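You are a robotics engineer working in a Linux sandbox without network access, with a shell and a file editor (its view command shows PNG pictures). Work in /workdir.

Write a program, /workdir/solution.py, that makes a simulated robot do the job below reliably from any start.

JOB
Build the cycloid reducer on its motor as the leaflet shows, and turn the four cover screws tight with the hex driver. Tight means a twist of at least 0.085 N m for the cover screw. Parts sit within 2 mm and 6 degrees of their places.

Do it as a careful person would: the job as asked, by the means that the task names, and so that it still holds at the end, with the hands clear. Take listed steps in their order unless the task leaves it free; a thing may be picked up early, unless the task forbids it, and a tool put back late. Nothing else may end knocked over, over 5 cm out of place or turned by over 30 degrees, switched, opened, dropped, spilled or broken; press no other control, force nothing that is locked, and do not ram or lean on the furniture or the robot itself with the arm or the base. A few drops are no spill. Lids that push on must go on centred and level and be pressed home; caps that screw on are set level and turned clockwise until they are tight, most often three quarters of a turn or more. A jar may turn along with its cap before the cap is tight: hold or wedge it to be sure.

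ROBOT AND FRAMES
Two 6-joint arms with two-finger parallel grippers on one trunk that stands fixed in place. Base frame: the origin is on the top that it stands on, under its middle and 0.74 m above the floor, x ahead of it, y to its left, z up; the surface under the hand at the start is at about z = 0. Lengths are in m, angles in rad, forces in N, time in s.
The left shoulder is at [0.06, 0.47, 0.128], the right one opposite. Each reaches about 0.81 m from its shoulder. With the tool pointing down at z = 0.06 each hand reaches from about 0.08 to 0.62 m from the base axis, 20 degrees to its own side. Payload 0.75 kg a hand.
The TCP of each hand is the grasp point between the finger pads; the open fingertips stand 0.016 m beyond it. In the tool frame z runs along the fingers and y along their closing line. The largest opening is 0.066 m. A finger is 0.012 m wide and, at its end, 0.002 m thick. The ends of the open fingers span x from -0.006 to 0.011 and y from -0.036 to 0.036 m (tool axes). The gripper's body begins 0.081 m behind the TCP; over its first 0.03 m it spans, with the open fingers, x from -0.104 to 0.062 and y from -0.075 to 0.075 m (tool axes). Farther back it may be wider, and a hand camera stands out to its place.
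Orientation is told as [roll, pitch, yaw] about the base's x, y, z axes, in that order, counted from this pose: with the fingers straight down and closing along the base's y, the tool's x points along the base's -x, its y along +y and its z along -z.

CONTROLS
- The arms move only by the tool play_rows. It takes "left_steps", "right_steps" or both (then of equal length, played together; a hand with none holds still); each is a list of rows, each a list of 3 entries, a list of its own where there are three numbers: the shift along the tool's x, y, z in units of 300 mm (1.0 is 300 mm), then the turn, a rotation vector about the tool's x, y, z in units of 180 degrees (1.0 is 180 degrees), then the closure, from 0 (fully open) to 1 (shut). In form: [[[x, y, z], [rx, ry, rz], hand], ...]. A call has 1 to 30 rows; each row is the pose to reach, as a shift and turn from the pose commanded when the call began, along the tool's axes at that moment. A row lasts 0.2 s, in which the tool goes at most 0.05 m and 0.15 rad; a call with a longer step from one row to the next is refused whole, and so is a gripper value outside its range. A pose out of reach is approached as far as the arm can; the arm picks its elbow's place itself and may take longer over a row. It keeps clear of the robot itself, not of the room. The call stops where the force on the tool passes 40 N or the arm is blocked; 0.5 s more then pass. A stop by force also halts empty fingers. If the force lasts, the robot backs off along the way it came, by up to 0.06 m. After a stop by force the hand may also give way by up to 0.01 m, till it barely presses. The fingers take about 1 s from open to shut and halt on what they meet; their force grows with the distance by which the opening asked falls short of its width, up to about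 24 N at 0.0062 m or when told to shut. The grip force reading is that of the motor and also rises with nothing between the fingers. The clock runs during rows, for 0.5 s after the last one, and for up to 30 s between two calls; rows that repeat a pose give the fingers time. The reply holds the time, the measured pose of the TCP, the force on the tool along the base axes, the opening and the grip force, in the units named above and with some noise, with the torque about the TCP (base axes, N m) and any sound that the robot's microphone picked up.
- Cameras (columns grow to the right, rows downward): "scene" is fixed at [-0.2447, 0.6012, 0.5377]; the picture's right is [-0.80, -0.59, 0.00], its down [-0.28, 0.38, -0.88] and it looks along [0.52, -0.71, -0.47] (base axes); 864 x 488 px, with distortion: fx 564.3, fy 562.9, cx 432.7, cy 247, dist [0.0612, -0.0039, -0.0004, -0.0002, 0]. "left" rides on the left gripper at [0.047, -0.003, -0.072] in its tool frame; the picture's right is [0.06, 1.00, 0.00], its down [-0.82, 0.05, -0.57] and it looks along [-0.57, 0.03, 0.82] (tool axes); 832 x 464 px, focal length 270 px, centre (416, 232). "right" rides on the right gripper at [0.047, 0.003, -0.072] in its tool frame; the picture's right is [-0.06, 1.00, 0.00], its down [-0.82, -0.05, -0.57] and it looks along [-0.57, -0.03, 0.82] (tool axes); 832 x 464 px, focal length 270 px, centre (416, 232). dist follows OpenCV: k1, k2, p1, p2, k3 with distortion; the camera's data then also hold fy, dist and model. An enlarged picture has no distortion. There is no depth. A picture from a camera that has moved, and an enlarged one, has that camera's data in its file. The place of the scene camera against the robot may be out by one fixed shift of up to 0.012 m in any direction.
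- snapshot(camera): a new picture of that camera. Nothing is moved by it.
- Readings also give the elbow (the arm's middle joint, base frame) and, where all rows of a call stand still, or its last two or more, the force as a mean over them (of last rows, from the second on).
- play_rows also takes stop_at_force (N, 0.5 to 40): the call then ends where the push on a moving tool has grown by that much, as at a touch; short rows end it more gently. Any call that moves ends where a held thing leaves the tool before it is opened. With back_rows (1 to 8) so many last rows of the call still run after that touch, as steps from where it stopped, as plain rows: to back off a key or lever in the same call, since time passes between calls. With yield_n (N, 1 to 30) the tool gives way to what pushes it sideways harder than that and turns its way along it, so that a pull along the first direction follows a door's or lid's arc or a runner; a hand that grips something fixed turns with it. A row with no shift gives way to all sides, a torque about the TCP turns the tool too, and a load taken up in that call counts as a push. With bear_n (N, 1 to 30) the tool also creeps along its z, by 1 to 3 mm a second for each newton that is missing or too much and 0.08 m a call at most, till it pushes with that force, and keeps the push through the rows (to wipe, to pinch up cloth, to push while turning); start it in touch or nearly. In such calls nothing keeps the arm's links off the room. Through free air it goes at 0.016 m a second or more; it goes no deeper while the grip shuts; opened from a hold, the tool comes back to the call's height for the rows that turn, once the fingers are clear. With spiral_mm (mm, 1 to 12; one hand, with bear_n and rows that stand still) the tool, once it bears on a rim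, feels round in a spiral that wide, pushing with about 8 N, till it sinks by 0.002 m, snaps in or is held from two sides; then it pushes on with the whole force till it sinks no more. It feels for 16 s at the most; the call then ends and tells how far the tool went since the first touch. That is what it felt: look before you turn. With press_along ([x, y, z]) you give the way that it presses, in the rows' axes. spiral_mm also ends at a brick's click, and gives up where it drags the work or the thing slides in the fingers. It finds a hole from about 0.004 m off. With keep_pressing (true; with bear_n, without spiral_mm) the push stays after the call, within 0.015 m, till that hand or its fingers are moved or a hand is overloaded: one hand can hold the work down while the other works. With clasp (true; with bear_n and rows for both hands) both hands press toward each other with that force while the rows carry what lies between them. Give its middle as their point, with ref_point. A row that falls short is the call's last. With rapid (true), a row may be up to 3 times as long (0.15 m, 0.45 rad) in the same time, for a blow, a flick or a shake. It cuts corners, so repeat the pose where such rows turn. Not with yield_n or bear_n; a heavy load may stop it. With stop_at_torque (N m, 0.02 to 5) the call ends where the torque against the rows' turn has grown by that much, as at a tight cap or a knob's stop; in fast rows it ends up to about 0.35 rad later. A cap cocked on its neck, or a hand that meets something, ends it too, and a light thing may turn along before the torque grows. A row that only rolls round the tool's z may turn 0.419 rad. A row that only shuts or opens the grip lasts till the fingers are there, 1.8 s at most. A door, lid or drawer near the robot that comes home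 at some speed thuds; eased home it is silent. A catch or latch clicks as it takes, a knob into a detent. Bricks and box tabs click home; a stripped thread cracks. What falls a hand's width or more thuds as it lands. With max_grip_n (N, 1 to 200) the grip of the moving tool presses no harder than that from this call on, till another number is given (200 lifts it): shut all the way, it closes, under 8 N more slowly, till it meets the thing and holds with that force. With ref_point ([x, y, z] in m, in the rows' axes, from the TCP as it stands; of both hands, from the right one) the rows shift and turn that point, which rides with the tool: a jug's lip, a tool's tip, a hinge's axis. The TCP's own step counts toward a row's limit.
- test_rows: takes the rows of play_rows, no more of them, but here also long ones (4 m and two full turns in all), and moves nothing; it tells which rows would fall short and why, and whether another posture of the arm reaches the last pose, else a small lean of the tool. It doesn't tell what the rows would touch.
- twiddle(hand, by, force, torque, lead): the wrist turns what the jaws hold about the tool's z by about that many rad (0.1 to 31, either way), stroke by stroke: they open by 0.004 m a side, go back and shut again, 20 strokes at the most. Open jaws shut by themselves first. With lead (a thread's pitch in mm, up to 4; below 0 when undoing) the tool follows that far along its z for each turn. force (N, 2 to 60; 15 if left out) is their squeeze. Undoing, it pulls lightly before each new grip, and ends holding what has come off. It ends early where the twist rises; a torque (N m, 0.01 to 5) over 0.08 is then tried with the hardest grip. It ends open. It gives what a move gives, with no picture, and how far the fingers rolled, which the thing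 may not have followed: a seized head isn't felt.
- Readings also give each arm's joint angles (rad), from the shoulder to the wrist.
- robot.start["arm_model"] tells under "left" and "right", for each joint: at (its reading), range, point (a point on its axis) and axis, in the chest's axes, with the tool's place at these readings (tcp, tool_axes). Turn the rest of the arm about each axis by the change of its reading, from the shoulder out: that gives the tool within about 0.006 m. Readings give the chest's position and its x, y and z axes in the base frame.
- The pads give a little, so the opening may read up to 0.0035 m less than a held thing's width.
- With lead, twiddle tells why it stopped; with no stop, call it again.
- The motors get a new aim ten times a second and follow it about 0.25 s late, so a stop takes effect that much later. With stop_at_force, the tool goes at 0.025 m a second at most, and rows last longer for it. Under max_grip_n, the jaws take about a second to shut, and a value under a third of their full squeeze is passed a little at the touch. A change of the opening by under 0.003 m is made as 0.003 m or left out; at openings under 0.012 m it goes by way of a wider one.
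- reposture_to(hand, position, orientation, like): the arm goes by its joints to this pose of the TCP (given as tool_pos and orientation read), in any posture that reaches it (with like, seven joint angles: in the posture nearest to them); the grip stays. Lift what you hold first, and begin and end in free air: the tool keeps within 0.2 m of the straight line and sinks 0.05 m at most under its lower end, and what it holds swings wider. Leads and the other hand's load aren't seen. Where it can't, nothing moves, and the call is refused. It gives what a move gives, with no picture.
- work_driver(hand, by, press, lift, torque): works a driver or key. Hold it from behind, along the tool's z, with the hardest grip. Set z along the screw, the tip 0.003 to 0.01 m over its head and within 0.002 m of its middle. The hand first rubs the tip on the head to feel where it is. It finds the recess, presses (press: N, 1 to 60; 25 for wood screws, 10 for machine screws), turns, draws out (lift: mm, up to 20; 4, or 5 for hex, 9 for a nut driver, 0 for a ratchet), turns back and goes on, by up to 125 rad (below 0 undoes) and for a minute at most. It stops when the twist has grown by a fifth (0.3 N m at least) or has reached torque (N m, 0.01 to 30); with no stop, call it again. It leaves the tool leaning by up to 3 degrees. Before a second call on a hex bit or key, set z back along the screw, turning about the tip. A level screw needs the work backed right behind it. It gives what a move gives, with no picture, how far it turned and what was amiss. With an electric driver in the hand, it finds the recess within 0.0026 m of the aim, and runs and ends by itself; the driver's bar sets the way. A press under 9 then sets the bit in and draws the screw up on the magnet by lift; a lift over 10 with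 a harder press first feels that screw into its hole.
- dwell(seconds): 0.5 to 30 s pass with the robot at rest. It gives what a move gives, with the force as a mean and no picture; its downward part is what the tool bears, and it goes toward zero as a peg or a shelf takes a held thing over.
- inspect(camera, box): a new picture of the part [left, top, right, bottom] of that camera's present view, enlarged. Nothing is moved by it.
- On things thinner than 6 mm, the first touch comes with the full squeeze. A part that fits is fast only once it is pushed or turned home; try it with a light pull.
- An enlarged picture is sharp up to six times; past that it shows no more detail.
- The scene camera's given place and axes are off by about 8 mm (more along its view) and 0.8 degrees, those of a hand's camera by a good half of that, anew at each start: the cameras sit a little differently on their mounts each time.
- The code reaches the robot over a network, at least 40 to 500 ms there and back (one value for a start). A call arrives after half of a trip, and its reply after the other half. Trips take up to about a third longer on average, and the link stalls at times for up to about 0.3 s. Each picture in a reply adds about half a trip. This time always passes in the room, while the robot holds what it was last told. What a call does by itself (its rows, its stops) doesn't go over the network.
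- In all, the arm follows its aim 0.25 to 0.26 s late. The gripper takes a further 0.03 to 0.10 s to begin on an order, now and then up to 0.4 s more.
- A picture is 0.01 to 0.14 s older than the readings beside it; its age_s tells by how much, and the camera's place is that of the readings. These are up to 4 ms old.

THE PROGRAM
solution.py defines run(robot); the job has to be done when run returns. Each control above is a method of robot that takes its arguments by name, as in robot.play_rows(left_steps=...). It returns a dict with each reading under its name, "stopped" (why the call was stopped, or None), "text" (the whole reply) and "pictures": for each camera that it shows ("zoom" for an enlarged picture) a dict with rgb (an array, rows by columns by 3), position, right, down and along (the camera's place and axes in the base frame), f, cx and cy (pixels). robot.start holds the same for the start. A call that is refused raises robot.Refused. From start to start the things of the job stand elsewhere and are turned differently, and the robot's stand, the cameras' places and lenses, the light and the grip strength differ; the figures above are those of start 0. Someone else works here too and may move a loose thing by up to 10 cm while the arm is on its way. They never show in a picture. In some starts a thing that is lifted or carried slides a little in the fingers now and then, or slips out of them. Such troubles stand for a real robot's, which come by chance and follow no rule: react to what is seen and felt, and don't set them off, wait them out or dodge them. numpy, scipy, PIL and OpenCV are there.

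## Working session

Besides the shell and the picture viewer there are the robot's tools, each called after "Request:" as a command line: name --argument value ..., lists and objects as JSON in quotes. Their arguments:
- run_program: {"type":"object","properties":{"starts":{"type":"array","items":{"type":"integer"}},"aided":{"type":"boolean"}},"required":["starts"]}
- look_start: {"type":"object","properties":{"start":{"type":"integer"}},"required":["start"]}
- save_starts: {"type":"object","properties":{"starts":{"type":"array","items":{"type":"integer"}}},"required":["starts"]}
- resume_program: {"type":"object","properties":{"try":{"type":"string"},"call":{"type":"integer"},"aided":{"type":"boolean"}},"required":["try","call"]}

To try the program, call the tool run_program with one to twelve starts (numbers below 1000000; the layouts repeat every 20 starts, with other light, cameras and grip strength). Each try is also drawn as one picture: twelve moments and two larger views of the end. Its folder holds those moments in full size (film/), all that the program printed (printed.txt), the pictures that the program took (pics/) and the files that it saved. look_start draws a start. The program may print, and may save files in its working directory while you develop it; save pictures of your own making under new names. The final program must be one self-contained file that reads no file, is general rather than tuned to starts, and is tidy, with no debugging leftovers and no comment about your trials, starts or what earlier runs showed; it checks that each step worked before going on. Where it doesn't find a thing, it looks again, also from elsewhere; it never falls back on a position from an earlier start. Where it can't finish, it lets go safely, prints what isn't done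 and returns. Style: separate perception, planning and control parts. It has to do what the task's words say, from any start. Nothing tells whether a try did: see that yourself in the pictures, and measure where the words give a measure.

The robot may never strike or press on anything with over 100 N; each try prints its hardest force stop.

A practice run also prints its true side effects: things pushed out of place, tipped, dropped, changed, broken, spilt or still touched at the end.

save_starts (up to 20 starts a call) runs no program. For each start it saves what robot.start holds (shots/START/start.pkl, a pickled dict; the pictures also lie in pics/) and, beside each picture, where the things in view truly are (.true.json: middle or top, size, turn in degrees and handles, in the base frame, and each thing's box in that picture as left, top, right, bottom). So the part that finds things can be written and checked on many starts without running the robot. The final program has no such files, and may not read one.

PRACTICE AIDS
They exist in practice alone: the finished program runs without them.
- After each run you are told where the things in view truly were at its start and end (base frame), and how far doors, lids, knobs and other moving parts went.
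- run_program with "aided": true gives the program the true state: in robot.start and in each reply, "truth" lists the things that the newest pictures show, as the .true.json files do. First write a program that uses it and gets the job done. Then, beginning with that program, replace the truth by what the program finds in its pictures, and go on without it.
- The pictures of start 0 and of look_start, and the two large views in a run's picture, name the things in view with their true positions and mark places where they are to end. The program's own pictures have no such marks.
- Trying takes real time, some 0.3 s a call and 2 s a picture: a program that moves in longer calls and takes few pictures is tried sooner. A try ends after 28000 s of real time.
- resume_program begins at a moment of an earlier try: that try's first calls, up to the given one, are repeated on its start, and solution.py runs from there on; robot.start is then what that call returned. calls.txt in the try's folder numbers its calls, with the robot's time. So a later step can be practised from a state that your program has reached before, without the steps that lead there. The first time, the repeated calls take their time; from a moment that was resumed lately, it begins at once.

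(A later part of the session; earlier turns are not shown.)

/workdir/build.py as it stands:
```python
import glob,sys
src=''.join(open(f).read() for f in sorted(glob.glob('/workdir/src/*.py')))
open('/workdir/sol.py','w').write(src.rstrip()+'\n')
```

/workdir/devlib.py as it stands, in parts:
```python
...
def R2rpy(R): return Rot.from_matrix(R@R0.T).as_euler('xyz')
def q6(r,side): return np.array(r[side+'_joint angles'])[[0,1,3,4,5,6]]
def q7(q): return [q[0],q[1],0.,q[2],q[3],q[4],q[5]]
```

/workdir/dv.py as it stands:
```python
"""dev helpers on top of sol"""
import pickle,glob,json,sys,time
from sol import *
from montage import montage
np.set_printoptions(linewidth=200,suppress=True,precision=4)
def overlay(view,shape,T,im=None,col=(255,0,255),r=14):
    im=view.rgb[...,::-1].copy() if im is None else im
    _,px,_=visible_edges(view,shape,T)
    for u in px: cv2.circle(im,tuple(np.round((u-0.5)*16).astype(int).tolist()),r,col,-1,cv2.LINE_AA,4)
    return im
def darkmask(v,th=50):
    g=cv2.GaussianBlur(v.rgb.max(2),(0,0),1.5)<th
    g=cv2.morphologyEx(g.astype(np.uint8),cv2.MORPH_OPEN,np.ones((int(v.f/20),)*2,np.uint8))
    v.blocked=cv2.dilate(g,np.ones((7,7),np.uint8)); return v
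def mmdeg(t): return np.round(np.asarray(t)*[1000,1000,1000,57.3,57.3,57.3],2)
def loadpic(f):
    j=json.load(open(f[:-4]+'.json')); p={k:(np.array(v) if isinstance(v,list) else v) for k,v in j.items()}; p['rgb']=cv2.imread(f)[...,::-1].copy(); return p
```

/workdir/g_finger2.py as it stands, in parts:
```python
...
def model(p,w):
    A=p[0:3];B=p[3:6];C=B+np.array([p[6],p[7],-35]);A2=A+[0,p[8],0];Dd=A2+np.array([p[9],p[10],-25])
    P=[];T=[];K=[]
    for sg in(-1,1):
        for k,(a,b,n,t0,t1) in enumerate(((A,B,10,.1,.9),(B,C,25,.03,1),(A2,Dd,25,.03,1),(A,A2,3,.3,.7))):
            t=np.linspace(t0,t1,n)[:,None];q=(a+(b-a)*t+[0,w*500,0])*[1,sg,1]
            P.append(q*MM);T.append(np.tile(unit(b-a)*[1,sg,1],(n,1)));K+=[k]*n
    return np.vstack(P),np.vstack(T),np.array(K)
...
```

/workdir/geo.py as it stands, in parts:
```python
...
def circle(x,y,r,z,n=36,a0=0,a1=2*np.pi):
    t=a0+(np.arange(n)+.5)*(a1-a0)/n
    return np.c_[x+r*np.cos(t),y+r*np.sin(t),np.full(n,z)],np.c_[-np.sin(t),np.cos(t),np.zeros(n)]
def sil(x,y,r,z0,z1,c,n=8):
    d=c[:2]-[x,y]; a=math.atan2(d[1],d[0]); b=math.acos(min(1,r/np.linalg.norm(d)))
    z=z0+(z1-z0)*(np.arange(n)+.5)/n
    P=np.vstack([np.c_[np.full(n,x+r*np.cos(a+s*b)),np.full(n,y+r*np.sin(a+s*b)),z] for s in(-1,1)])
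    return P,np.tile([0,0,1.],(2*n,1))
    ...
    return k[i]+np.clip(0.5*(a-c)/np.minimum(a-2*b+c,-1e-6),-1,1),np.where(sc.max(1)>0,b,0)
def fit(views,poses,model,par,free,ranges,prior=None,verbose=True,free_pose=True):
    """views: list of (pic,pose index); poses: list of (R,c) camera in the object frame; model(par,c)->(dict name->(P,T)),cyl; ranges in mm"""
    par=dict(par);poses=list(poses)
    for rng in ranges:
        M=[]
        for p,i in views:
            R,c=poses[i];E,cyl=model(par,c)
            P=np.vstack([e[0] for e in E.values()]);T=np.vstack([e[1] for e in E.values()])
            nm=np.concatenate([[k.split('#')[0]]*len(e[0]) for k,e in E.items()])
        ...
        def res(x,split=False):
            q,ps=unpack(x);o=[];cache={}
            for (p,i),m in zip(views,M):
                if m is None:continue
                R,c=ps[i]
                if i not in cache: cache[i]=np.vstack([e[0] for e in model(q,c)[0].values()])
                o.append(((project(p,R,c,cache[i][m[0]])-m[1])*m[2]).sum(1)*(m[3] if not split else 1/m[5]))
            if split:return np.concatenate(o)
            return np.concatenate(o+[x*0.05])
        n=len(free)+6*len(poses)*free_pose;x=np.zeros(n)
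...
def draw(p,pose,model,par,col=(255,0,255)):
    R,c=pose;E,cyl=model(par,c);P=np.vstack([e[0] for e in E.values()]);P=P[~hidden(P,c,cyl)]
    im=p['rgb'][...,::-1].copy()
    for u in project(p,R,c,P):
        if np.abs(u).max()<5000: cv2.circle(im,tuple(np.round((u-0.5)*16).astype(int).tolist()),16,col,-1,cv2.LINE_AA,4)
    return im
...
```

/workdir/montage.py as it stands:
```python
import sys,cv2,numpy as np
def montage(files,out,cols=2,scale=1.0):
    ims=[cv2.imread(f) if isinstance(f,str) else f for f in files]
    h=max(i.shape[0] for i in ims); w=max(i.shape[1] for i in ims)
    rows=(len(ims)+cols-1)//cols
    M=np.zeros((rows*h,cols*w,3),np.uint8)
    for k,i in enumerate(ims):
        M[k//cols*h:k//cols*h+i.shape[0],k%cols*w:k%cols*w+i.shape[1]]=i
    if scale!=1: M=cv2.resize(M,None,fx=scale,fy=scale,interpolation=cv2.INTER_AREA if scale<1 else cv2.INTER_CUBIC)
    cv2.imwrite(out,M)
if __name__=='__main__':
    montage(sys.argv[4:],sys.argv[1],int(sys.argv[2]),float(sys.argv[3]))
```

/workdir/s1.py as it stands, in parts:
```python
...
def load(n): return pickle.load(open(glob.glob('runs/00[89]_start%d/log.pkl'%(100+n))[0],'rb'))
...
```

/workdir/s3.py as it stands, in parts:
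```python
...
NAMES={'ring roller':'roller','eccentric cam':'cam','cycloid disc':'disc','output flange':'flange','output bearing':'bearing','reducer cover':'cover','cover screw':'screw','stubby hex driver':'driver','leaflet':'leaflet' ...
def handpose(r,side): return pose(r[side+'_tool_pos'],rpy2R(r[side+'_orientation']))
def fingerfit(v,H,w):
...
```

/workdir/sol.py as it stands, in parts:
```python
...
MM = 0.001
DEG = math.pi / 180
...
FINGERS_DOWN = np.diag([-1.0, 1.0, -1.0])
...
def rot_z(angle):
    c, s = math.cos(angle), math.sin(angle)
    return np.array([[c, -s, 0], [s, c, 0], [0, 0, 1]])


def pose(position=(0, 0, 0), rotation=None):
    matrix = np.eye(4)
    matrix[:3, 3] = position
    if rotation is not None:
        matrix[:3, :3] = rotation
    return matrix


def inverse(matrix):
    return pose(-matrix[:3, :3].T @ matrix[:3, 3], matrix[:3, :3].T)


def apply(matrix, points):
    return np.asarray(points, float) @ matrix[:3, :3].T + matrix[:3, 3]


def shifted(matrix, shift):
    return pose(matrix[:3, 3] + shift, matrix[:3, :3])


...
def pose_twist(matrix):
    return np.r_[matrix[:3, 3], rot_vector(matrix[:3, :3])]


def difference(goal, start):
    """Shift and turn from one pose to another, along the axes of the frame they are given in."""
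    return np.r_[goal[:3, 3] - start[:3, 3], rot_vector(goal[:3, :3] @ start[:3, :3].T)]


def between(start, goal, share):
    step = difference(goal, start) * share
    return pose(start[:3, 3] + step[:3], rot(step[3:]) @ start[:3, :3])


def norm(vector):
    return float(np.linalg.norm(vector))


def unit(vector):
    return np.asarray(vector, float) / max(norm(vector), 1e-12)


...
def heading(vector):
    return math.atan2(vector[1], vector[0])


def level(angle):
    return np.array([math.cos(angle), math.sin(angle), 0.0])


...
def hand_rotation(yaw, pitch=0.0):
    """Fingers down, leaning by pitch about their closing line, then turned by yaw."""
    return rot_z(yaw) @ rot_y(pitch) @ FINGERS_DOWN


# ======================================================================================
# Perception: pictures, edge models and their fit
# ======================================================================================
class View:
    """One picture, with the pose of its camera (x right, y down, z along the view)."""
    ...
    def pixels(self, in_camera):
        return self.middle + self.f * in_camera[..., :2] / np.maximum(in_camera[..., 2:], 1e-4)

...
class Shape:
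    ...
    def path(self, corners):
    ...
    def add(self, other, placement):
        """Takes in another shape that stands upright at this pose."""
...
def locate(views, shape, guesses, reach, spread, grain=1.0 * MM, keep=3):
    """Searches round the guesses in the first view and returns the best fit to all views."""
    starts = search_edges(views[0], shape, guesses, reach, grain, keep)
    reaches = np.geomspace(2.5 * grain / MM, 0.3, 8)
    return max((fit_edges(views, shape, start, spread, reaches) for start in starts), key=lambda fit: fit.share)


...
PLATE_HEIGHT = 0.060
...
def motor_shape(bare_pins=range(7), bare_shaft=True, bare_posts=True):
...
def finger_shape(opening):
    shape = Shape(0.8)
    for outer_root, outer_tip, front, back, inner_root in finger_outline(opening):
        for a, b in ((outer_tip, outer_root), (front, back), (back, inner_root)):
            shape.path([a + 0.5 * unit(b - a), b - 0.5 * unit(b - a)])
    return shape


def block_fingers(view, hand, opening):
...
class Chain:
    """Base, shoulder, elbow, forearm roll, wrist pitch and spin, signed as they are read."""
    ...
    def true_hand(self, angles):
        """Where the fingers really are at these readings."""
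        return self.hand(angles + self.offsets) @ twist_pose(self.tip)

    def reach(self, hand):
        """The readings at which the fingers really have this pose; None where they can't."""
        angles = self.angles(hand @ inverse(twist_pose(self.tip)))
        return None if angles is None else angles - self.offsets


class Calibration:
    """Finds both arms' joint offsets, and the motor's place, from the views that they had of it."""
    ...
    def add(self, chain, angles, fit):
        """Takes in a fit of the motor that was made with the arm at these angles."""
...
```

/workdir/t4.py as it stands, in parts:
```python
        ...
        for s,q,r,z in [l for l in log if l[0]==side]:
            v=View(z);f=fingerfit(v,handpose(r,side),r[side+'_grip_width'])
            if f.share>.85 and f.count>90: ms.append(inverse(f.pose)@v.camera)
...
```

```bash
cd /workdir
cat > src/f_arm.py <<'E'
# ======================================================================================
# Control: one arm with its hand and camera
# ======================================================================================

FULL_OPENING = 0.066


class Arm:
    """Moves one arm.  Poses are those of the real fingers; aim is the pose last commanded, as it is read."""

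    ROW = 0.045, 0.135
    SAG = np.array([0, -17, -8, 0, -1, 1]) * 1e-3
    SLACK = np.array([25, 50, 35, 30, 30, 30]) * 1e-3
    FRICTION = np.array([1.5, 13, 5, 3, 2, 2.5]) * 1e-3

    def __init__(self, robot, side):
        self.robot, self.side, self.chain = robot, side, Chain(side)
        self.closure = 0.0
        self.note(robot.start)
        self.aim = self.reading
        self.lens = View(robot.start["pictures"][side])
        self.mount = inverse(self.reading) @ self.lens.camera

    def note(self, reply):
        self.reply = reply
        turn = Rotation.from_euler("xyz", reply[self.side + "_orientation"]).as_matrix() @ FINGERS_DOWN
        self.reading = pose(reply[self.side + "_tool_pos"], turn)
        self.opening = reply[self.side + "_grip_width"]
        angles = self.chain.angles(self.reading)
        self.angles = np.delete(reply[self.side + "_joint angles"], 2) if angles is None else angles
        return reply

    @property
    def hand(self):
        return self.chain.true_hand(self.angles)

    def play(self, aims, **options):
        twists = [pose_twist(inverse(self.aim) @ aim) for aim in aims]
        rows = [[(t[:3] / 0.3).tolist(), (t[3:] / math.pi).tolist(), self.closure] for t in twists]
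        reply = self.note(self.robot.play_rows(**{self.side + "_steps": rows}, **options))
        self.aim = aims[-1]
        return reply

    def jump(self, angles):
        """Goes by the joints, through free air, which also makes the commanded pose known."""
        aim = self.chain.hand(angles)
        turn = Rotation.from_matrix(aim[:3, :3] @ FINGERS_DOWN).as_euler("xyz")
        self.note(self.robot.reposture_to(hand=self.side, position=aim[:3, 3].tolist(), orientation=turn.tolist(),
                                          like=np.insert(angles, 2, 0).tolist()))
        self.aim = aim

    def picture(self, box):
        view = View(self.robot.inspect(camera=self.side, box=[float(edge) for edge in box])["pictures"]["zoom"])
        view.camera = self.hand @ self.mount
        block_fingers(view, self.hand, self.opening)
        return view

    def look(self, point, radius):
        """An enlarged picture of what lies within radius of this point."""
        local = apply(inverse(self.hand @ self.mount), point)
        size = np.array([self.lens.width, self.lens.height])
        half = size / 2 / np.clip(size[1] / 2 * local[2] ** 2 / norm(local) / radius / self.lens.f, 1, 6)
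        middle = np.clip(self.lens.pixels(local), half, size - half)
        return self.picture([*(middle - half), *(middle + half)])

    def find_mount(self):
        """Finds the camera's seat on the hand from where it sees the open fingertips."""
        view = self.picture([187, 20, 645, 275.4])
        view.blocked[:] = 0
        way = unit(self.hand[:3, 3] - view.camera[:3, 3])
        guesses = [shifted(self.hand, depth * MM * way) for depth in (0, -4, 4, -8, 8, -12, 12)]
        fit = locate([view], finger_shape(self.opening), guesses, 0.02, [0.006] * 3 + [0.009] * 3, 0.7 * MM, 4)
        if fit.share > 0.8:
            self.mount = inverse(fit.pose) @ view.camera
        return fit.share > 0.8


E
python3 build.py
cat > ex.py <<'E'
"""dev experiment helpers on top of production Arm"""
import sys,os,pickle,time
from sol import *
from s3 import NAMES
np.set_printoptions(linewidth=200,suppress=True,precision=2)
def mmdeg(t): return np.round(np.asarray(t)*[1000,1000,1000,57.3,57.3,57.3],2)
def ok(A,H,m=0.06):
    q=A.chain.reach(H)
    return q is not None and (q>A.chain.LOW+m).all() and (q<A.chain.HIGH-m).all() and q[4]>0.25 and q[2]>0.4
def vantage(point,R,dist,ang=14*DEG):
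    return pose(np.array(point)-R@(np.array([.047,0,-.072])+dist*np.array([-math.sin(ang),0,math.cos(ang)])),R)
def go(A,H): A.jump(A.chain.reach(H)+A.SAG)
def line(A,H,step=.045,hold=0,sag=None,**kw):
    T=A.chain.hand(A.chain.reach(H)+(A.SAG if sag is None else sag));d=difference(T,A.aim);n=max(1,math.ceil(max(norm(d[:3])/step,norm(d[3:])/.135)))
    return A.play([between(A.aim,T,(k+1)/n) for k in range(n)]+[T]*hold,**kw)
def grip(A,w,hold=1,**kw):
    A.closure=float(np.clip(1-w/FULL_OPENING,0,1));return A.play([A.aim]*hold,**kw)
def dwell(A,t): return A.note(A.robot.dwell(seconds=t))
def park(A): go(A,pose([.3,.44*A.chain.outward,.32],hand_rotation(0)))
def sv(name,v):
    cv2.imwrite(name+'.png',v.rgb[...,::-1]);v._blurred={};pickle.dump(v,open(name+'.pkl','wb'))
def truth(r): 
    o={}
    for t in r['truth']: o.setdefault(NAMES[t['name']],[]).append(t)
    return o
def setup(robot,key,M0=None):
    L,R=Arm(robot,'left'),Arm(robot,'right');f='/workdir/v/cal%s.pkl'%key
    if os.path.exists(f):
        d,M=pickle.load(open(f,'rb'))
        for A,x in zip((L,R),d): A.chain.offsets,A.chain.tip,A.mount=x
        return L,R,M
    park(L);park(R);cal=Calibration([L.chain,R.chain]);M=pose([*M0,PLATE_HEIGHT],rot_z(-math.pi/2))
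    for A in(L,R):
        print(A.find_mount());az=heading(M[:3,3]-A.chain.shoulder);k=0
        for yaw,pitch,dist in((0,-.2,.22),(.9,-.1,.2),(-.9,-.1,.2),(0,-.6,.19),(1.6,0,.19),(-1.6,0,.19),(0,.2,.18),(.7,-.5,.2),(-.7,-.5,.2),(0,0,.17),(.5,.3,.2),(-.5,.3,.2)):
            H=vantage(M[:3,3],hand_rotation(az+yaw,pitch),dist)
            if not ok(A,H) or H[0,3]>.4: continue
            go(A,H);dwell(A,.5);v=A.look(M[:3,3],.075)
            fit=locate([v],motor_shape(),[M@pose(rotation=rot_z(a)) for a in (0,-.05,.05,-.1,.1)],0.03 if k<3 else 0.008,[.01,.01,.01,.06,.06,.1],grain=1.5*MM)
            print(A.side,'%.2f'%fit.share,mmdeg(pose_twist(inverse(M)@fit.pose)));k+=1
            if fit.share>.55: cal.add(A.chain,A.angles,fit);M=cal.motor
        park(A)
    pickle.dump(([(A.chain.offsets,A.chain.tip,A.mount) for A in(L,R)],M),open(f,'wb'))
    return L,R,M
E
python3 - <<'E'
import json,glob
for n in (1,0,4,8,15,17,7):
    T={}
    for f in glob.glob('/workdir/shots/%d/pics/*scene.true.json'%n):
        d=json.load(open(f)); d=d if isinstance(d,list) else d.get('things',d)
        print(n,[(t['name'].split()[-1],[round(x,2) for x in t['centre'][:2]]) for t in d])
E
```

```text
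1 [('roller', [0.11, 0.34]), ('roller', [0.3, 0.2]), ('roller', [0.12, 0.12]), ('roller', [0.17, 0.15]), ('roller', [0.39, 0.18]), ('roller', [0.28, -0.04]), ('roller', [0.39, 0.3]), ('cam', [0.13, 0.07]), ('disc', [0.04, 0.2]), ('flange', [0.22, 0.36]), ('bearing', [0.35, -0.18]), ('cover', [0.37, -0.31]), ('screw', [0.09, -0.04]), ('screw', [0.2, -0.08]), ('screw', [0.17, -0.22]), ('screw', [0.38, 0.04])]
0 [('roller', [0.18, 0.01]), ('roller', [0.41, 0.02]), ('roller', [0.39, 0.07]), ('roller', [0.33, 0.23]), ('roller', [0.25, 0.14]), ('roller', [0.23, 0.08]), ('roller', [0.21, -0.04]), ('cam', [0.3, -0.21]), ('disc', [0.03, 0.13]), ('flange', [0.35, 0.17]), ('bearing', [0.39, -0.22]), ('cover', [0.41, -0.47]), ('screw', [0.21, -0.1]), ('screw', [0.21, -0.17]), ('screw', [0.15, -0.16]), ('screw', [0.15, -0.06])]
4 [('roller', [0.19, 0.11]), ('roller', [0.41, 0.1]), ('roller', [0.3, 0.12]), ('roller', [0.35, 0.14]), ('roller', [0.35, 0.09]), ('roller', [0.11, 0.24]), ('roller', [0.13, 0.02]), ('cam', [0.24, -0.1]), ('disc', [0.26, 0.28]), ('flange', [0.44, 0.33]), ('bearing', [0.13, -0.21]), ('cover', [0.32, -0.41]), ('screw', [0.09, -0.34]), ('screw', [0.14, -0.03]), ('screw', [0.4, -0.32]), ('screw', [0.29, -0.32])]
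8 [('roller', [0.39, 0.07]), ('roller', [0.27, 0.35]), ('roller', [0.08, -0.09]), ('roller', [0.21, 0.35]), ('roller', [0.02, 0.08]), ('roller', [0.31, 0.13]), ('cam', [0.14, -0.02]), ('disc', [0.34, 0.25]), ('flange', [0.24, 0.13]), ('cover', [0.4, -0.37]), ('screw', [0.38, 0.04]), ('screw', [0.07, -0.32]), ('screw', [0.39, -0.12]), ('screw', [0.12, -0.13]), ('driver', [0.23, -0.26]), ('leaflet', [0.53, -0.01])]
15 [('roller', [0.32, 0.11]), ('roller', [0.35, -0.14]), ('roller', [0.17, -0.08]), ('roller', [0.21, 0.32]), ('roller', [0.1, -0.02]), ('roller', [0.39, 0.07]), ('roller', [0.37, 0.02]), ('cam', [0.12, 0.17]), ('disc', [0.21, 0.21]), ('flange', [0.21, 0.11]), ('cover', [0.36, -0.41]), ('screw', [0.27, 0.14]), ('screw', [0.3, -0.15]), ('screw', [0.32, -0.28]), ('driver', [0.23, -0.26]), ('leaflet', [0.53, 0.01])]
17 [('roller', [0.37, -0.02]), ('roller', [0.15, 0.17]), ('roller', [0.07, 0.06]), ('roller', [0.41, 0.37]), ('roller', [0.4, -0.06]), ('roller', [0.19, 0.31]), ('roller', [0.14, 0.24]), ('cam', [0.25, 0.24]), ('disc', [0.23, 0.41]), ('flange', [0.1, -0.05]), ('bearing', [0.34, -0.11]), ('cover', [0.4, -0.32]), ('screw', [0.18, -0.03]), ('screw', [0.14, 0.06]), ('screw', [0.11, -0.3]), ('screw', [0.27, -0.29])]
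7 [('roller', [0.29, 0.2]), ('roller', [0.1, 0.03]), ('roller', [0.25, 0.28]), ('roller', [0.25, 0.16]), ('roller', [0.2, -0.04]), ('roller', [0.4, 0.15]), ('roller', [0.22, 0.2]), ('cam', [0.17, 0.3]), ('disc', [0.36, 0.27]), ('flange', [0.18, 0.12]), ('bearing', [0.4, -0.1]), ('cover', [0.37, -0.41]), ('screw', [0.34, -0.15]), ('screw', [0.14, -0.05]), ('screw', [0.45, -0.19]), ('screw', [0.26, -0.11])]
```

```bash
cd /workdir; cat > solution.py <<'E'
import sys
sys.path.insert(0,'/workdir')
from ex import *
def run(robot):
    L,R,M=setup(robot,1,(.27,.07))
    T=truth(robot.start)
    T2=truth(robot.snapshot(camera='right'))
    def near(kind,xy):
        c=[t for t in T.get(kind,[])+T2.get(kind,[])];return min(c,key=lambda t:norm(np.array(t['centre'][:2])-xy))
    out={}
    for kind,xy,A,rad in(('roller',(.3,.2),L,.014),('cam',(.13,.07),L,.02),('disc',(.04,.2),L,.048),('flange',(.22,.36),L,.042),('bearing',(.35,-.18),R,.03),('cover',(.37,-.31),R,.08),('screw',(.09,-.04),R,.016)):
        t=near(kind,xy);P=np.array(t['centre']);print(kind,t);az=heading(P-A.chain.shoulder);k=0;out[kind]=t
        for yaw,pitch,dist in((0,.25,.15),(1.3,0,.15),(-1.3,0,.15),(0,-.45,.17),(.9,-.6,.19),(-.9,-.6,.19),(0,-.9,.2),(.8,.8,.2),(-.8,.8,.2),(1.6,-.9,.2),(-1.6,-.9,.2)):
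            H=vantage(P,hand_rotation(az+yaw,pitch),dist+(.07 if kind=='cover' else 0.03 if kind=='flange' else 0))
            body=apply(H,[[x,y,z] for x in(-.1,.09) for y in(-.075,.075) for z in (-.08,-.16)]+[[0,.04,.017],[0,-.04,.017]])
            def bad(p): return p[2]<.03 or (norm(p[:2]-M[:2,3])<.12 and p[2]<.11) or (p[0]>.42 and -.17<p[1]<.31) or norm(p[:2])<.09 or (norm(p[:2]-[.26,-.16])<.07 and p[2]<.15) or norm(p[:2]-A.chain.shoulder[:2])<.13
            if not ok(A,H) or any(bad(p) for p in body): continue
            up=shifted(H,[0,0,max(0,.17-H[2,3])])
            if not ok(A,up): continue
            try:
                go(A,up);line(A,H,hold=2);sv('%s%d'%(kind,k),A.look(P,rad));k+=1;line(A,up)
            except robot.Refused as e: print(str(e)[:100])
        print(kind,k);park(A)
    pickle.dump(out,open('truth.pkl','wb'))
E
```

```text
(no output)
```

Request:
run_program --starts '[1]' --aided true

```text
start 1: the program ran to its end; ended at 172 s after 146 calls; force stops 0; side effects: none; picture: runs/012_start1/film.png
truly, at the start (base frame, m): ring roller middle [0.106, 0.341, 0.008], turned -65.0 degrees; ring roller middle [0.3, 0.196, 0.008], turned 143.0 degrees; ring roller middle [0.121, 0.119, 0.008], turned 72.0 degrees; ring roller middle [0.175, 0.146, 0.008], turned -127.0 degrees; ring roller middle [0.389, 0.178, 0.008], turned 81.0 degrees; ring roller middle [0.285, -0.041, 0.008], turned -165.0 degrees; ring roller middle [0.39, 0.3, 0.008], turned 36.0 degrees; eccentric cam middle [0.129, 0.072, 0.009], turned 150.0 degrees; cycloid disc middle [0.037, 0.204, 0.009], turned -173.0 degrees; output flange middle [0.221, 0.356, 0.025], turned 56.0 degrees; output bearing middle [0.353, -0.18, 0.006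], turned 85.0 degrees; reducer cover middle [0.37, -0.313, 0.01], turned -113.0 degrees; cover screw middle [0.093, -0.04, 0.004], turned -166.0 degrees; cover screw middle [0.196, -0.077, 0.004], turned -14.0 degrees; cover screw middle [0.171, -0.219, 0.004], turned -72.0 degrees; cover screw middle [0.378, 0.037, 0.004], turned 63.0 degrees
truly, at the end (base frame, m): ring roller middle [0.106, 0.341, 0.008], turned -65.0 degrees; ring roller middle [0.3, 0.196, 0.008], turned 143.0 degrees; ring roller middle [0.121, 0.119, 0.008], turned 72.0 degrees; ring roller middle [0.175, 0.146, 0.008], turned -127.0 degrees; ring roller middle [0.389, 0.178, 0.008], turned 81.0 degrees; ring roller middle [0.285, -0.041, 0.008], turned -165.0 degrees; ring roller middle [0.39, 0.3, 0.008], turned 36.0 degrees; eccentric cam middle [0.129, 0.072, 0.009], turned 150.0 degrees; cycloid disc middle [0.037, 0.204, 0.009], turned -173.0 degrees; output flange middle [0.221, 0.356, 0.025], turned 56.0 degrees; output bearing middle [0.353, -0.18, 0.006], turned 85.0 degrees; reducer cover middle [0.37, -0.313, 0.01], turned -113.0 degrees; cover screw middle [0.093, -0.04, 0.004], turned -166.0 degrees; cover screw middle [0.196, -0.077, 0.004], turned -14.0 degrees; cover screw middle [0.171, -0.219, 0.004], turned -72.0 degrees; cover screw middle [0.378, 0.037, 0.004], turned 63.0 degrees
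True
left 0.84 [-7.12  1.81 -2.01  0.37  1.77 -2.95]
left 0.83 [-0.39 -0.33 -0.55 -0.54  0.02 -0.03]
left 0.84 [ 0.39  0.08  0.18  0.1  -0.14  0.02]
left 0.84 [ 0.19  0.19 -0.03 -0.04  0.11  0.05]
left 0.83 [-0.29 -0.01 -0.   -0.04 -0.05 -0.01]
left 0.85 [-0.14  0.22  0.01  0.01  0.04 -0.05]
left 0.85 [-0.48 -0.25 -0.11  0.04  0.04 -0.08]
left 0.85 [-0.03  0.13 -0.06 -0.03  0.15  0.06]
left 0.78 [-0.   -0.19  0.01  0.03 -0.09 -0.04]
left 0.85 [ 0.07  0.04 -0.34  0.08 -0.   -0.06]
left 0.82 [-0.23  0.    0.05  0.11  0.07 -0.04]
left 0.85 [-0.28  0.15 -0.04 -0.02 -0.1  -0.06]
True
right 0.84 [-2.3  -7.89  2.1  -1.86  1.   -1.81]
right 0.81 [-0.38 -0.34  0.66 -0.1   0.11 -0.  ]
right 0.78 [-0.2   0.39 -0.52  0.11  0.1  -0.09]
right 0.82 [ 0.17 -0.13 -0.08 -0.21 -0.11  0.01]
roller {'name': 'ring roller', 'centre': [0.3, 0.196, 0.008], 'size': [0.014, 0.013, 0.016], 'yaw': 143.0, 'tilt': 0, 'foot_top_z': [0.0, 0.016]}
roller 2
cam {'name': 'eccentric cam', 'centre': [0.129, 0.072, 0.009], 'size': [0.024, 0.024, 0.017], 'yaw': 150.0, 'tilt': 0, 'foot_top_z': [0.0, 0.017]}
cam 0
disc {'name': 'cycloid disc', 'centre': [0.037, 0.204, 0.009], 'size': [0.072, 0.079, 0.017], 'yaw': -173.0, 'tilt': 0, 'foot_top_z': [0.0, 0.017]}
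disc 5
flange {'name': 'output flange', 'centre': [0.221, 0.356, 0.025], 'size': [0.06, 0.06, 0.05], 'yaw': 56.0, 'tilt': 0, 'foot_top_z': [0.0, 0.05]}
flange 5
bearing {'name': 'output bearing', 'centre': [0.353, -0.18, 0.006], 'size': [0.042, 0.042, 0.012], 'yaw': 85.0, 'tilt': 0, 'foot_top_z': [0.0, 0.012]}
bearing 2
cover {'name': 'reducer cover', 'centre': [0.37, -0.313, 0.01], 'size': [0.125, 0.125, 0.02], 'yaw': -113.0, 'tilt': 0, 'foot_top_z': [0.0, 0.02]}
cover 7
screw {'name': 'cover screw', 'centre': [0.093, -0.04, 0.004], 'size': [0.01, 0.01, 0.022], 'yaw': -166.0, 'tilt': 81, 'foot_top_z': [-0.004, 0.012]}
screw 0
```

```bash
cd /workdir; R=runs/012_start1; python3 montage.py v/m1.png 4 0.48 $R/roller?.png $R/bearing?.png $R/disc[1-4].png $R/flange[0-4].png $R/cover[0-6].png
```

```text
(no output)
```

View /workdir/v/m1.png

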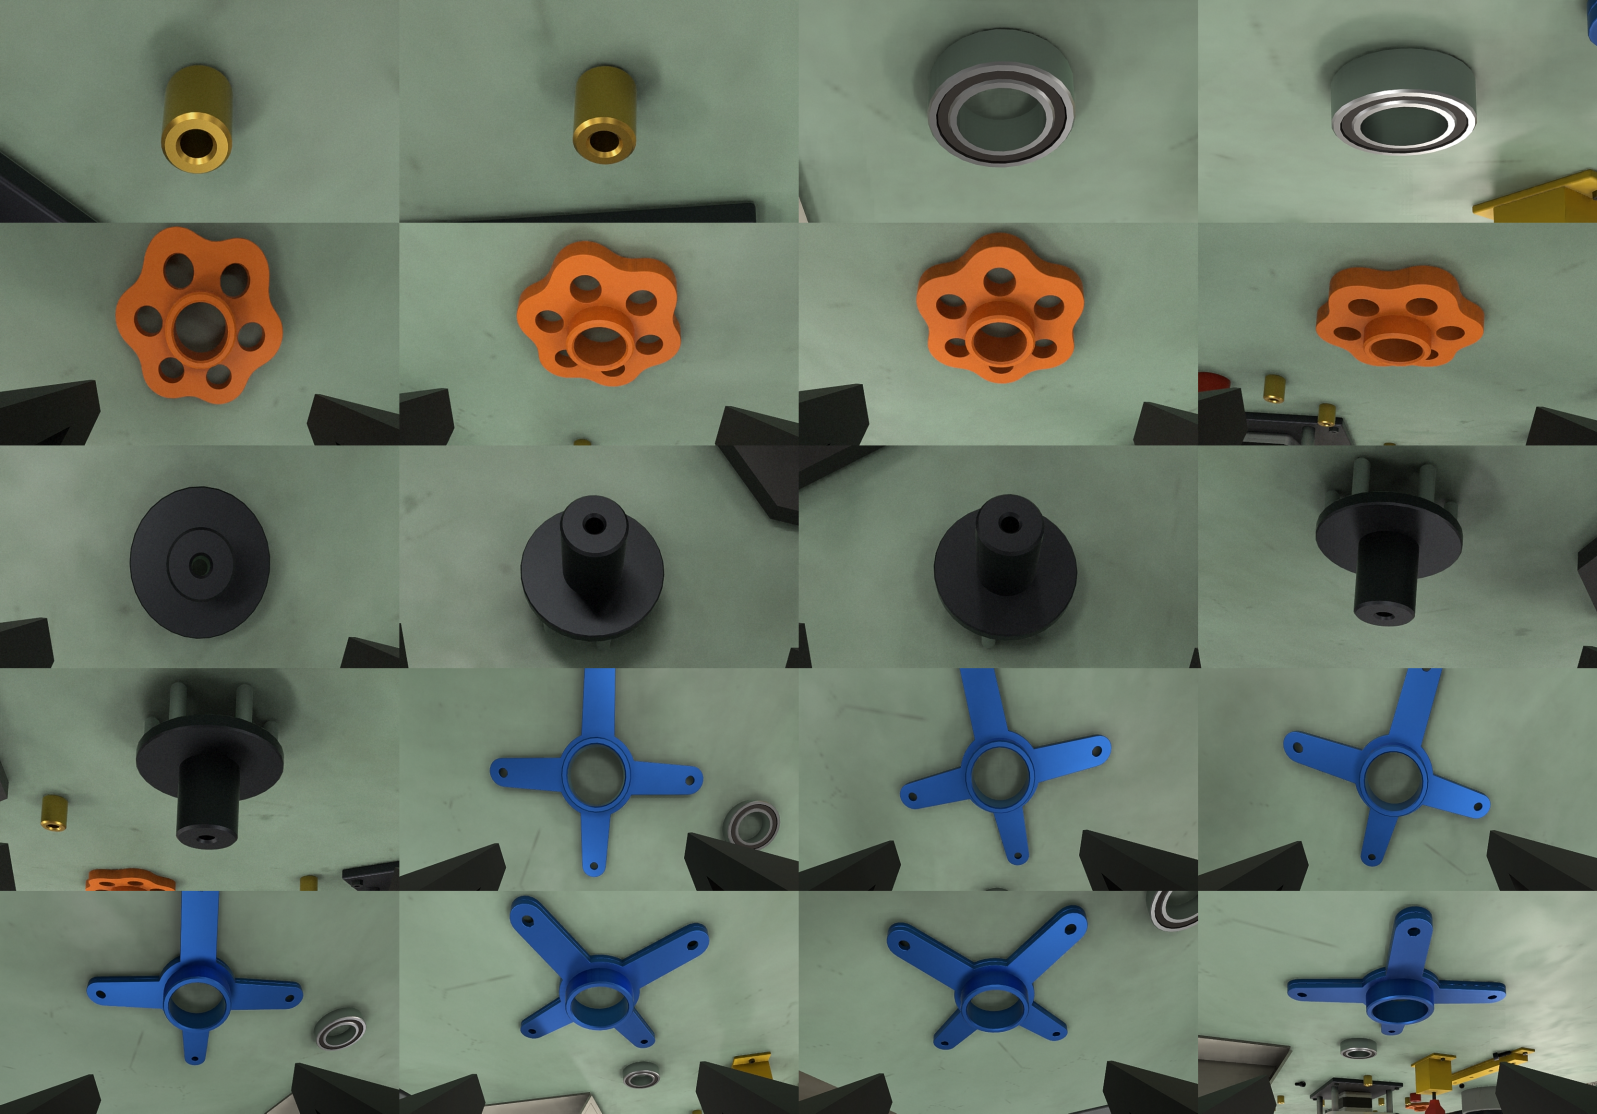

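```bash
cd /workdir; sed -i 's/def fit(views,poses,model,par,free,ranges,prior=None,verbose=True,free_pose=True)/def fit(views,poses,model,par,free,ranges,prior=None,verbose=True,free_pose=True,pw=2.5)/; s/np.concatenate(o+\[x\*0.05\])/np.concatenate(o+[x[:len(free)]*0.05,x[len(free):]*pw])/' geo.py
cat > g3.py <<'E'
from dv import *
import geo
from geo import circle,sil,line,fit,draw
D='runs/012_start1/'
def load(kind,D=D,T=None,ks=None):
    views=[];poses=[]
    for i,f in enumerate(sorted(glob.glob(D+kind+'?.pkl'))):
        v=pickle.load(open(f,'rb'));C=inverse(T)@v.camera
        views.append((dict(rgb=v.rgb,f=v.f,cx=v.middle[0],cy=v.middle[1],mask=v.blocked>0),i));poses.append((C[:3,:3],C[:3,3]))
    return views,poses
def placed(model):
    def m(p,c):
        T=pose([p['x'],p['y'],p['z']],rot_z(p['a']*20));E,cyl=model(p,apply(inverse(T),c))
        return {k:(apply(T,P),t@T[:3,:3].T) for k,(P,t) in E.items()},[(*apply(T,[x,y,0])[:2],r,z0+p['z'],z1+p['z']) for x,y,r,z0,z1 in cyl]
    return m
def run(kind,model,par,free,T,pre=(4,3,2),post=(1.5,1,.7,.5,.4,.3),D=D):
    views,poses=load(kind,D,T);par={k:v/1000 for k,v in dict(dict(x=0,y=0,z=0,a=0,piv=10),**par).items()};m=placed(model)
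    par,poses=fit(views,poses,m,par,['x','y','a'],pre,verbose=False)
    par,poses=fit(views,poses,m,par,['x','y','z','a']+free,post)
    montage([draw(v,poses[i],m,par) for v,i in views][-4:],'v/fit_%s.png'%kind,2,.9)
    return par
def disc(p,c):
    t=np.linspace(0,2*np.pi,200,endpoint=False)
    def prof(t):
        x=p['R']*np.cos(t)+p['e']*np.cos(7*t);y=p['R']*np.sin(t)+p['e']*np.sin(7*t)
        dx=-p['R']*np.sin(t)-7*p['e']*np.sin(7*t);dy=p['R']*np.cos(t)+7*p['e']*np.cos(7*t);n=np.hypot(dx,dy)
        return np.c_[x-p['rr']*dy/n,y+p['rr']*dx/n,np.full(len(t),p['h'])],np.c_[dx/n,dy/n,0*n]
    E={'prof':prof(t)};P,T=prof(t);P=P*[1,1,0];E['foot']=(P,T)
    for k in range(6): E['hole#%d'%k]=circle(*(p['Rh']*level(k*np.pi/3)[:2]),p['rh'],p['h'],24)
    E['hubo']=circle(0,0,p['ro'],p['H']-p['c']);E['hubi']=circle(0,0,p['ri'],p['H']-p['ci']);E['hubs']=sil(0,0,p['ro'],p['h'],p['H']-.001,c);E['hubf']=circle(0,0,p['ro'],p['h'])
    return E,[(0,0,p['ro']-.0001,0,p['H']-.0015),(0,0,.0335,0,p['h']-1e-4)]+[(*(.03*level(k*np.pi/3)[:2]),.009,0,p['h']-1e-4) for k in range(6)]
def flange(p,c):
    E={'pt':circle(0,0,p['R'],p['z1'],80),'pb':circle(0,0,p['R'],p['z0'],80),'ps':sil(0,0,p['R'],p['z0'],p['z1'],c,4),'ss':sil(0,0,p['r'],p['z1'],p['H']-.001,c,14),'st':circle(0,0,p['r'],p['H']-p['c']),'st2':circle(0,0,p['r']-p['c'],p['H']),'hole':circle(0,0,p['rh'],p['H'])}
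    cyl=[(0,0,p['R'],p['z0'],p['z1']),(0,0,p['r'],p['z1'],p['H']-p['c'])]
    for k in range(6):
        x,y=p['Rp']*level(k*np.pi/3)[:2];E['pin#%d'%k]=sil(x,y,p['rp'],.001,p['z0'],c,12);cyl.append((x,y,p['rp'],0,p['z0']))
    return E,cyl
def cover(p,c):
    E={'ho':circle(0,0,p['ro'],p['H']-p['c'],60),'hi':circle(0,0,p['ri'],p['H'],60),'hs':sil(0,0,p['ro'],p['h'],p['H']-.001,c)};cyl=[(0,0,p['ro']-1e-4,0,p['H']-.0015)]
    for k in range(4):
        R=rot_z(k*np.pi/2+np.pi/4)
        def add(n,e): E['%s#%d'%(n,k)]=(e[0]@R.T,e[1]@R.T)
        add('hole',circle(p['L'],0,p['rh'],p['h'],20));add('end',circle(p['L'],0,p['w'],p['h'],16,-1.5,1.5));add('web',circle(0,0,p['rw'],p['h'],10,.45,1.12))
        add('sa',line([.03,p['w'],p['h']],[p['L'],p['w'],p['h']]));add('sb',line([.03,-p['w'],p['h']],[p['L'],-p['w'],p['h']]))
    return E,cyl
def bearing(p,c):
    return {'o':circle(0,0,p['R'],p['H']-p['c'],60),'a':circle(0,0,p['ra'],p['H'],60),'b':circle(0,0,p['rb'],p['H'],60),'i':circle(0,0,p['r'],p['H']-p['c'],60),'s':sil(0,0,p['R'],.001,p['H']-.001,c),'f':circle(0,0,p['R'],p['c'],60)},[(0,0,p['R'],0,p['H']-.0015)]
def roller(p,c):
    return {'o':circle(0,0,p['R'],p['H']-p['c']),'a':circle(0,0,p['R']-p['c'],p['H']),'b':circle(0,0,p['rb'],p['H']),'i':circle(0,0,p['r'],p['H']-p['ci']),'s':sil(0,0,p['R'],.001,p['H']-.001,c),'f':circle(0,0,p['R'],p['c'])},[(0,0,p['R'],0,p['H']-.0018)]
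if __name__=='__main__':
    tr=pickle.load(open(D+'truth.pkl','rb'))
    def T(k,a=0): return pose([*tr[k]['centre'][:2],0.0015],rot_z((tr[k]['yaw']+a)*DEG))
    for k in sys.argv[1:]:
        print(k)
        if k=='disc': run(k,disc,dict(R=44,e=3,rr=7.5,h=9,H=17,c=.5,ci=.5,ro=16,ri=12.5,Rh=24,rh=6.5),'e rr h ro ri Rh rh c ci'.split(),T(k,30))
        if k=='flange': run(k,flange,dict(R=30,z0=18,z1=23,H=50,r=12.5,c=1,rh=4,Rp=24,rp=3),'R z0 z1 r c rh Rp rp'.split(),T(k,float(30)))
        if k=='cover': run(k,cover,dict(ro=25,ri=21.3,H=20,h=6,c=.5,L=73.5,rh=3.3,w=10,rw=28),'ro ri h c L rh w rw'.split(),T(k))
        if k=='bearing': run(k,bearing,dict(R=21,H=12,c=.6,ra=18.3,rb=15.3,r=12.7),'R c ra rb r'.split(),T(k))
        if k=='roller': run(k,roller,dict(R=6.75,H=16,c=1,rb=4.3,r=3.3,ci=1),'R c rb r ci'.split(),T(k),post=(.7,.5,.4,.3,.2))
E
python3 g3.py disc flange cover bearing roller 2>&1 | cut -c1-200; python3 montage.py v/m1.png 2 0.55 v/fit_disc.png v/fit_flange.png v/fit_cover.png v/fit_bearing.png
```

```text
disc
  foot       n=339 med -0.022 mad 0.039
  hole       n=643 med -0.000 mad 0.021
  hubf       n=75 med 0.116 mad 0.124
  hubi       n=180 med -0.000 mad 0.014
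  hubo       n=170 med -0.025 mad 0.037
  hubs       n=78 med -0.023 mad 0.042
  prof       n=1000 med 0.007 mad 0.020
{'x': -1.31, 'y': 0.95, 'z': 1.31, 'a': -0.61, 'e': 2.97, 'rr': 7.54, 'h': 7.6, 'ro': 15.94, 'ri': 12.17, 'Rh': 24.5, 'rh': 6.56, 'c': 1.13, 'ci': 1.12}
flange
  hole       n=176 med -0.001 mad 0.013
  pb         n=142 med 0.016 mad 0.059
  pin        n=120 med -0.004 mad 0.031
  ps         n=32 med 0.010 mad 0.108
  pt         n=341 med 0.011 mad 0.056
  ss         n=110 med -0.018 mad 0.128
  st         n=154 med -0.002 mad 0.044
  st2        n=175 med -0.025 mad 0.032
{'x': -1.79, 'y': -3.89, 'z': 1.03, 'a': -0.35, 'R': 29.58, 'z0': 16.51, 'z1': 21.2, 'r': 12.41, 'c': 0.98, 'rh': 4.3, 'Rp': 24.36, 'rp': 3.02}
cover
  end        n=384 med 0.150 mad 0.153
  hi         n=391 med -0.002 mad 0.024
  ho         n=410 med -0.000 mad 0.034
  hole       n=484 med 0.020 mad 0.114
  hs         n=85 med -0.013 mad 0.161
  sa         n=385 med 0.336 mad 0.353
  sb         n=393 med -0.349 mad 0.352
  web        n=128 med -0.044 mad 0.289
{'x': 2.81, 'y': -0.26, 'z': -0.68, 'a': -0.73, 'ro': 24.89, 'ri': 22.06, 'h': 6.77, 'c': 0.07, 'L': 73.0, 'rh': 3.33, 'w': 10.58, 'rw': 27.48}
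bearing
  a          n=89 med -0.002 mad 0.020
  b          n=81 med -0.001 mad 0.019
  f          n=27 med -0.044 mad 0.089
  i          n=87 med -0.001 mad 0.010
  o          n=82 med 0.009 mad 0.026
  s          n=21 med -0.016 mad 0.051
{'x': -0.04, 'y': 1.43, 'z': -1.17, 'a': 3.62, 'R': 20.58, 'c': -0.0, 'ra': 18.63, 'rb': 14.75, 'r': 12.8}
roller
  a          n=71 med -0.009 mad 0.016
  b          n=70 med -0.003 mad 0.014
  f          n=36 med 0.002 mad 0.009
  i          n=71 med -0.000 mad 0.007
  o          n=72 med -0.004 mad 0.017
  s          n=32 med -0.005 mad 0.020
{'x': -1.28, 'y': 0.11, 'z': -0.6, 'a': -2.47, 'R': 6.93, 'c': 0.81, 'rb': 4.01, 'r': 3.19, 'ci': 0.86}
```

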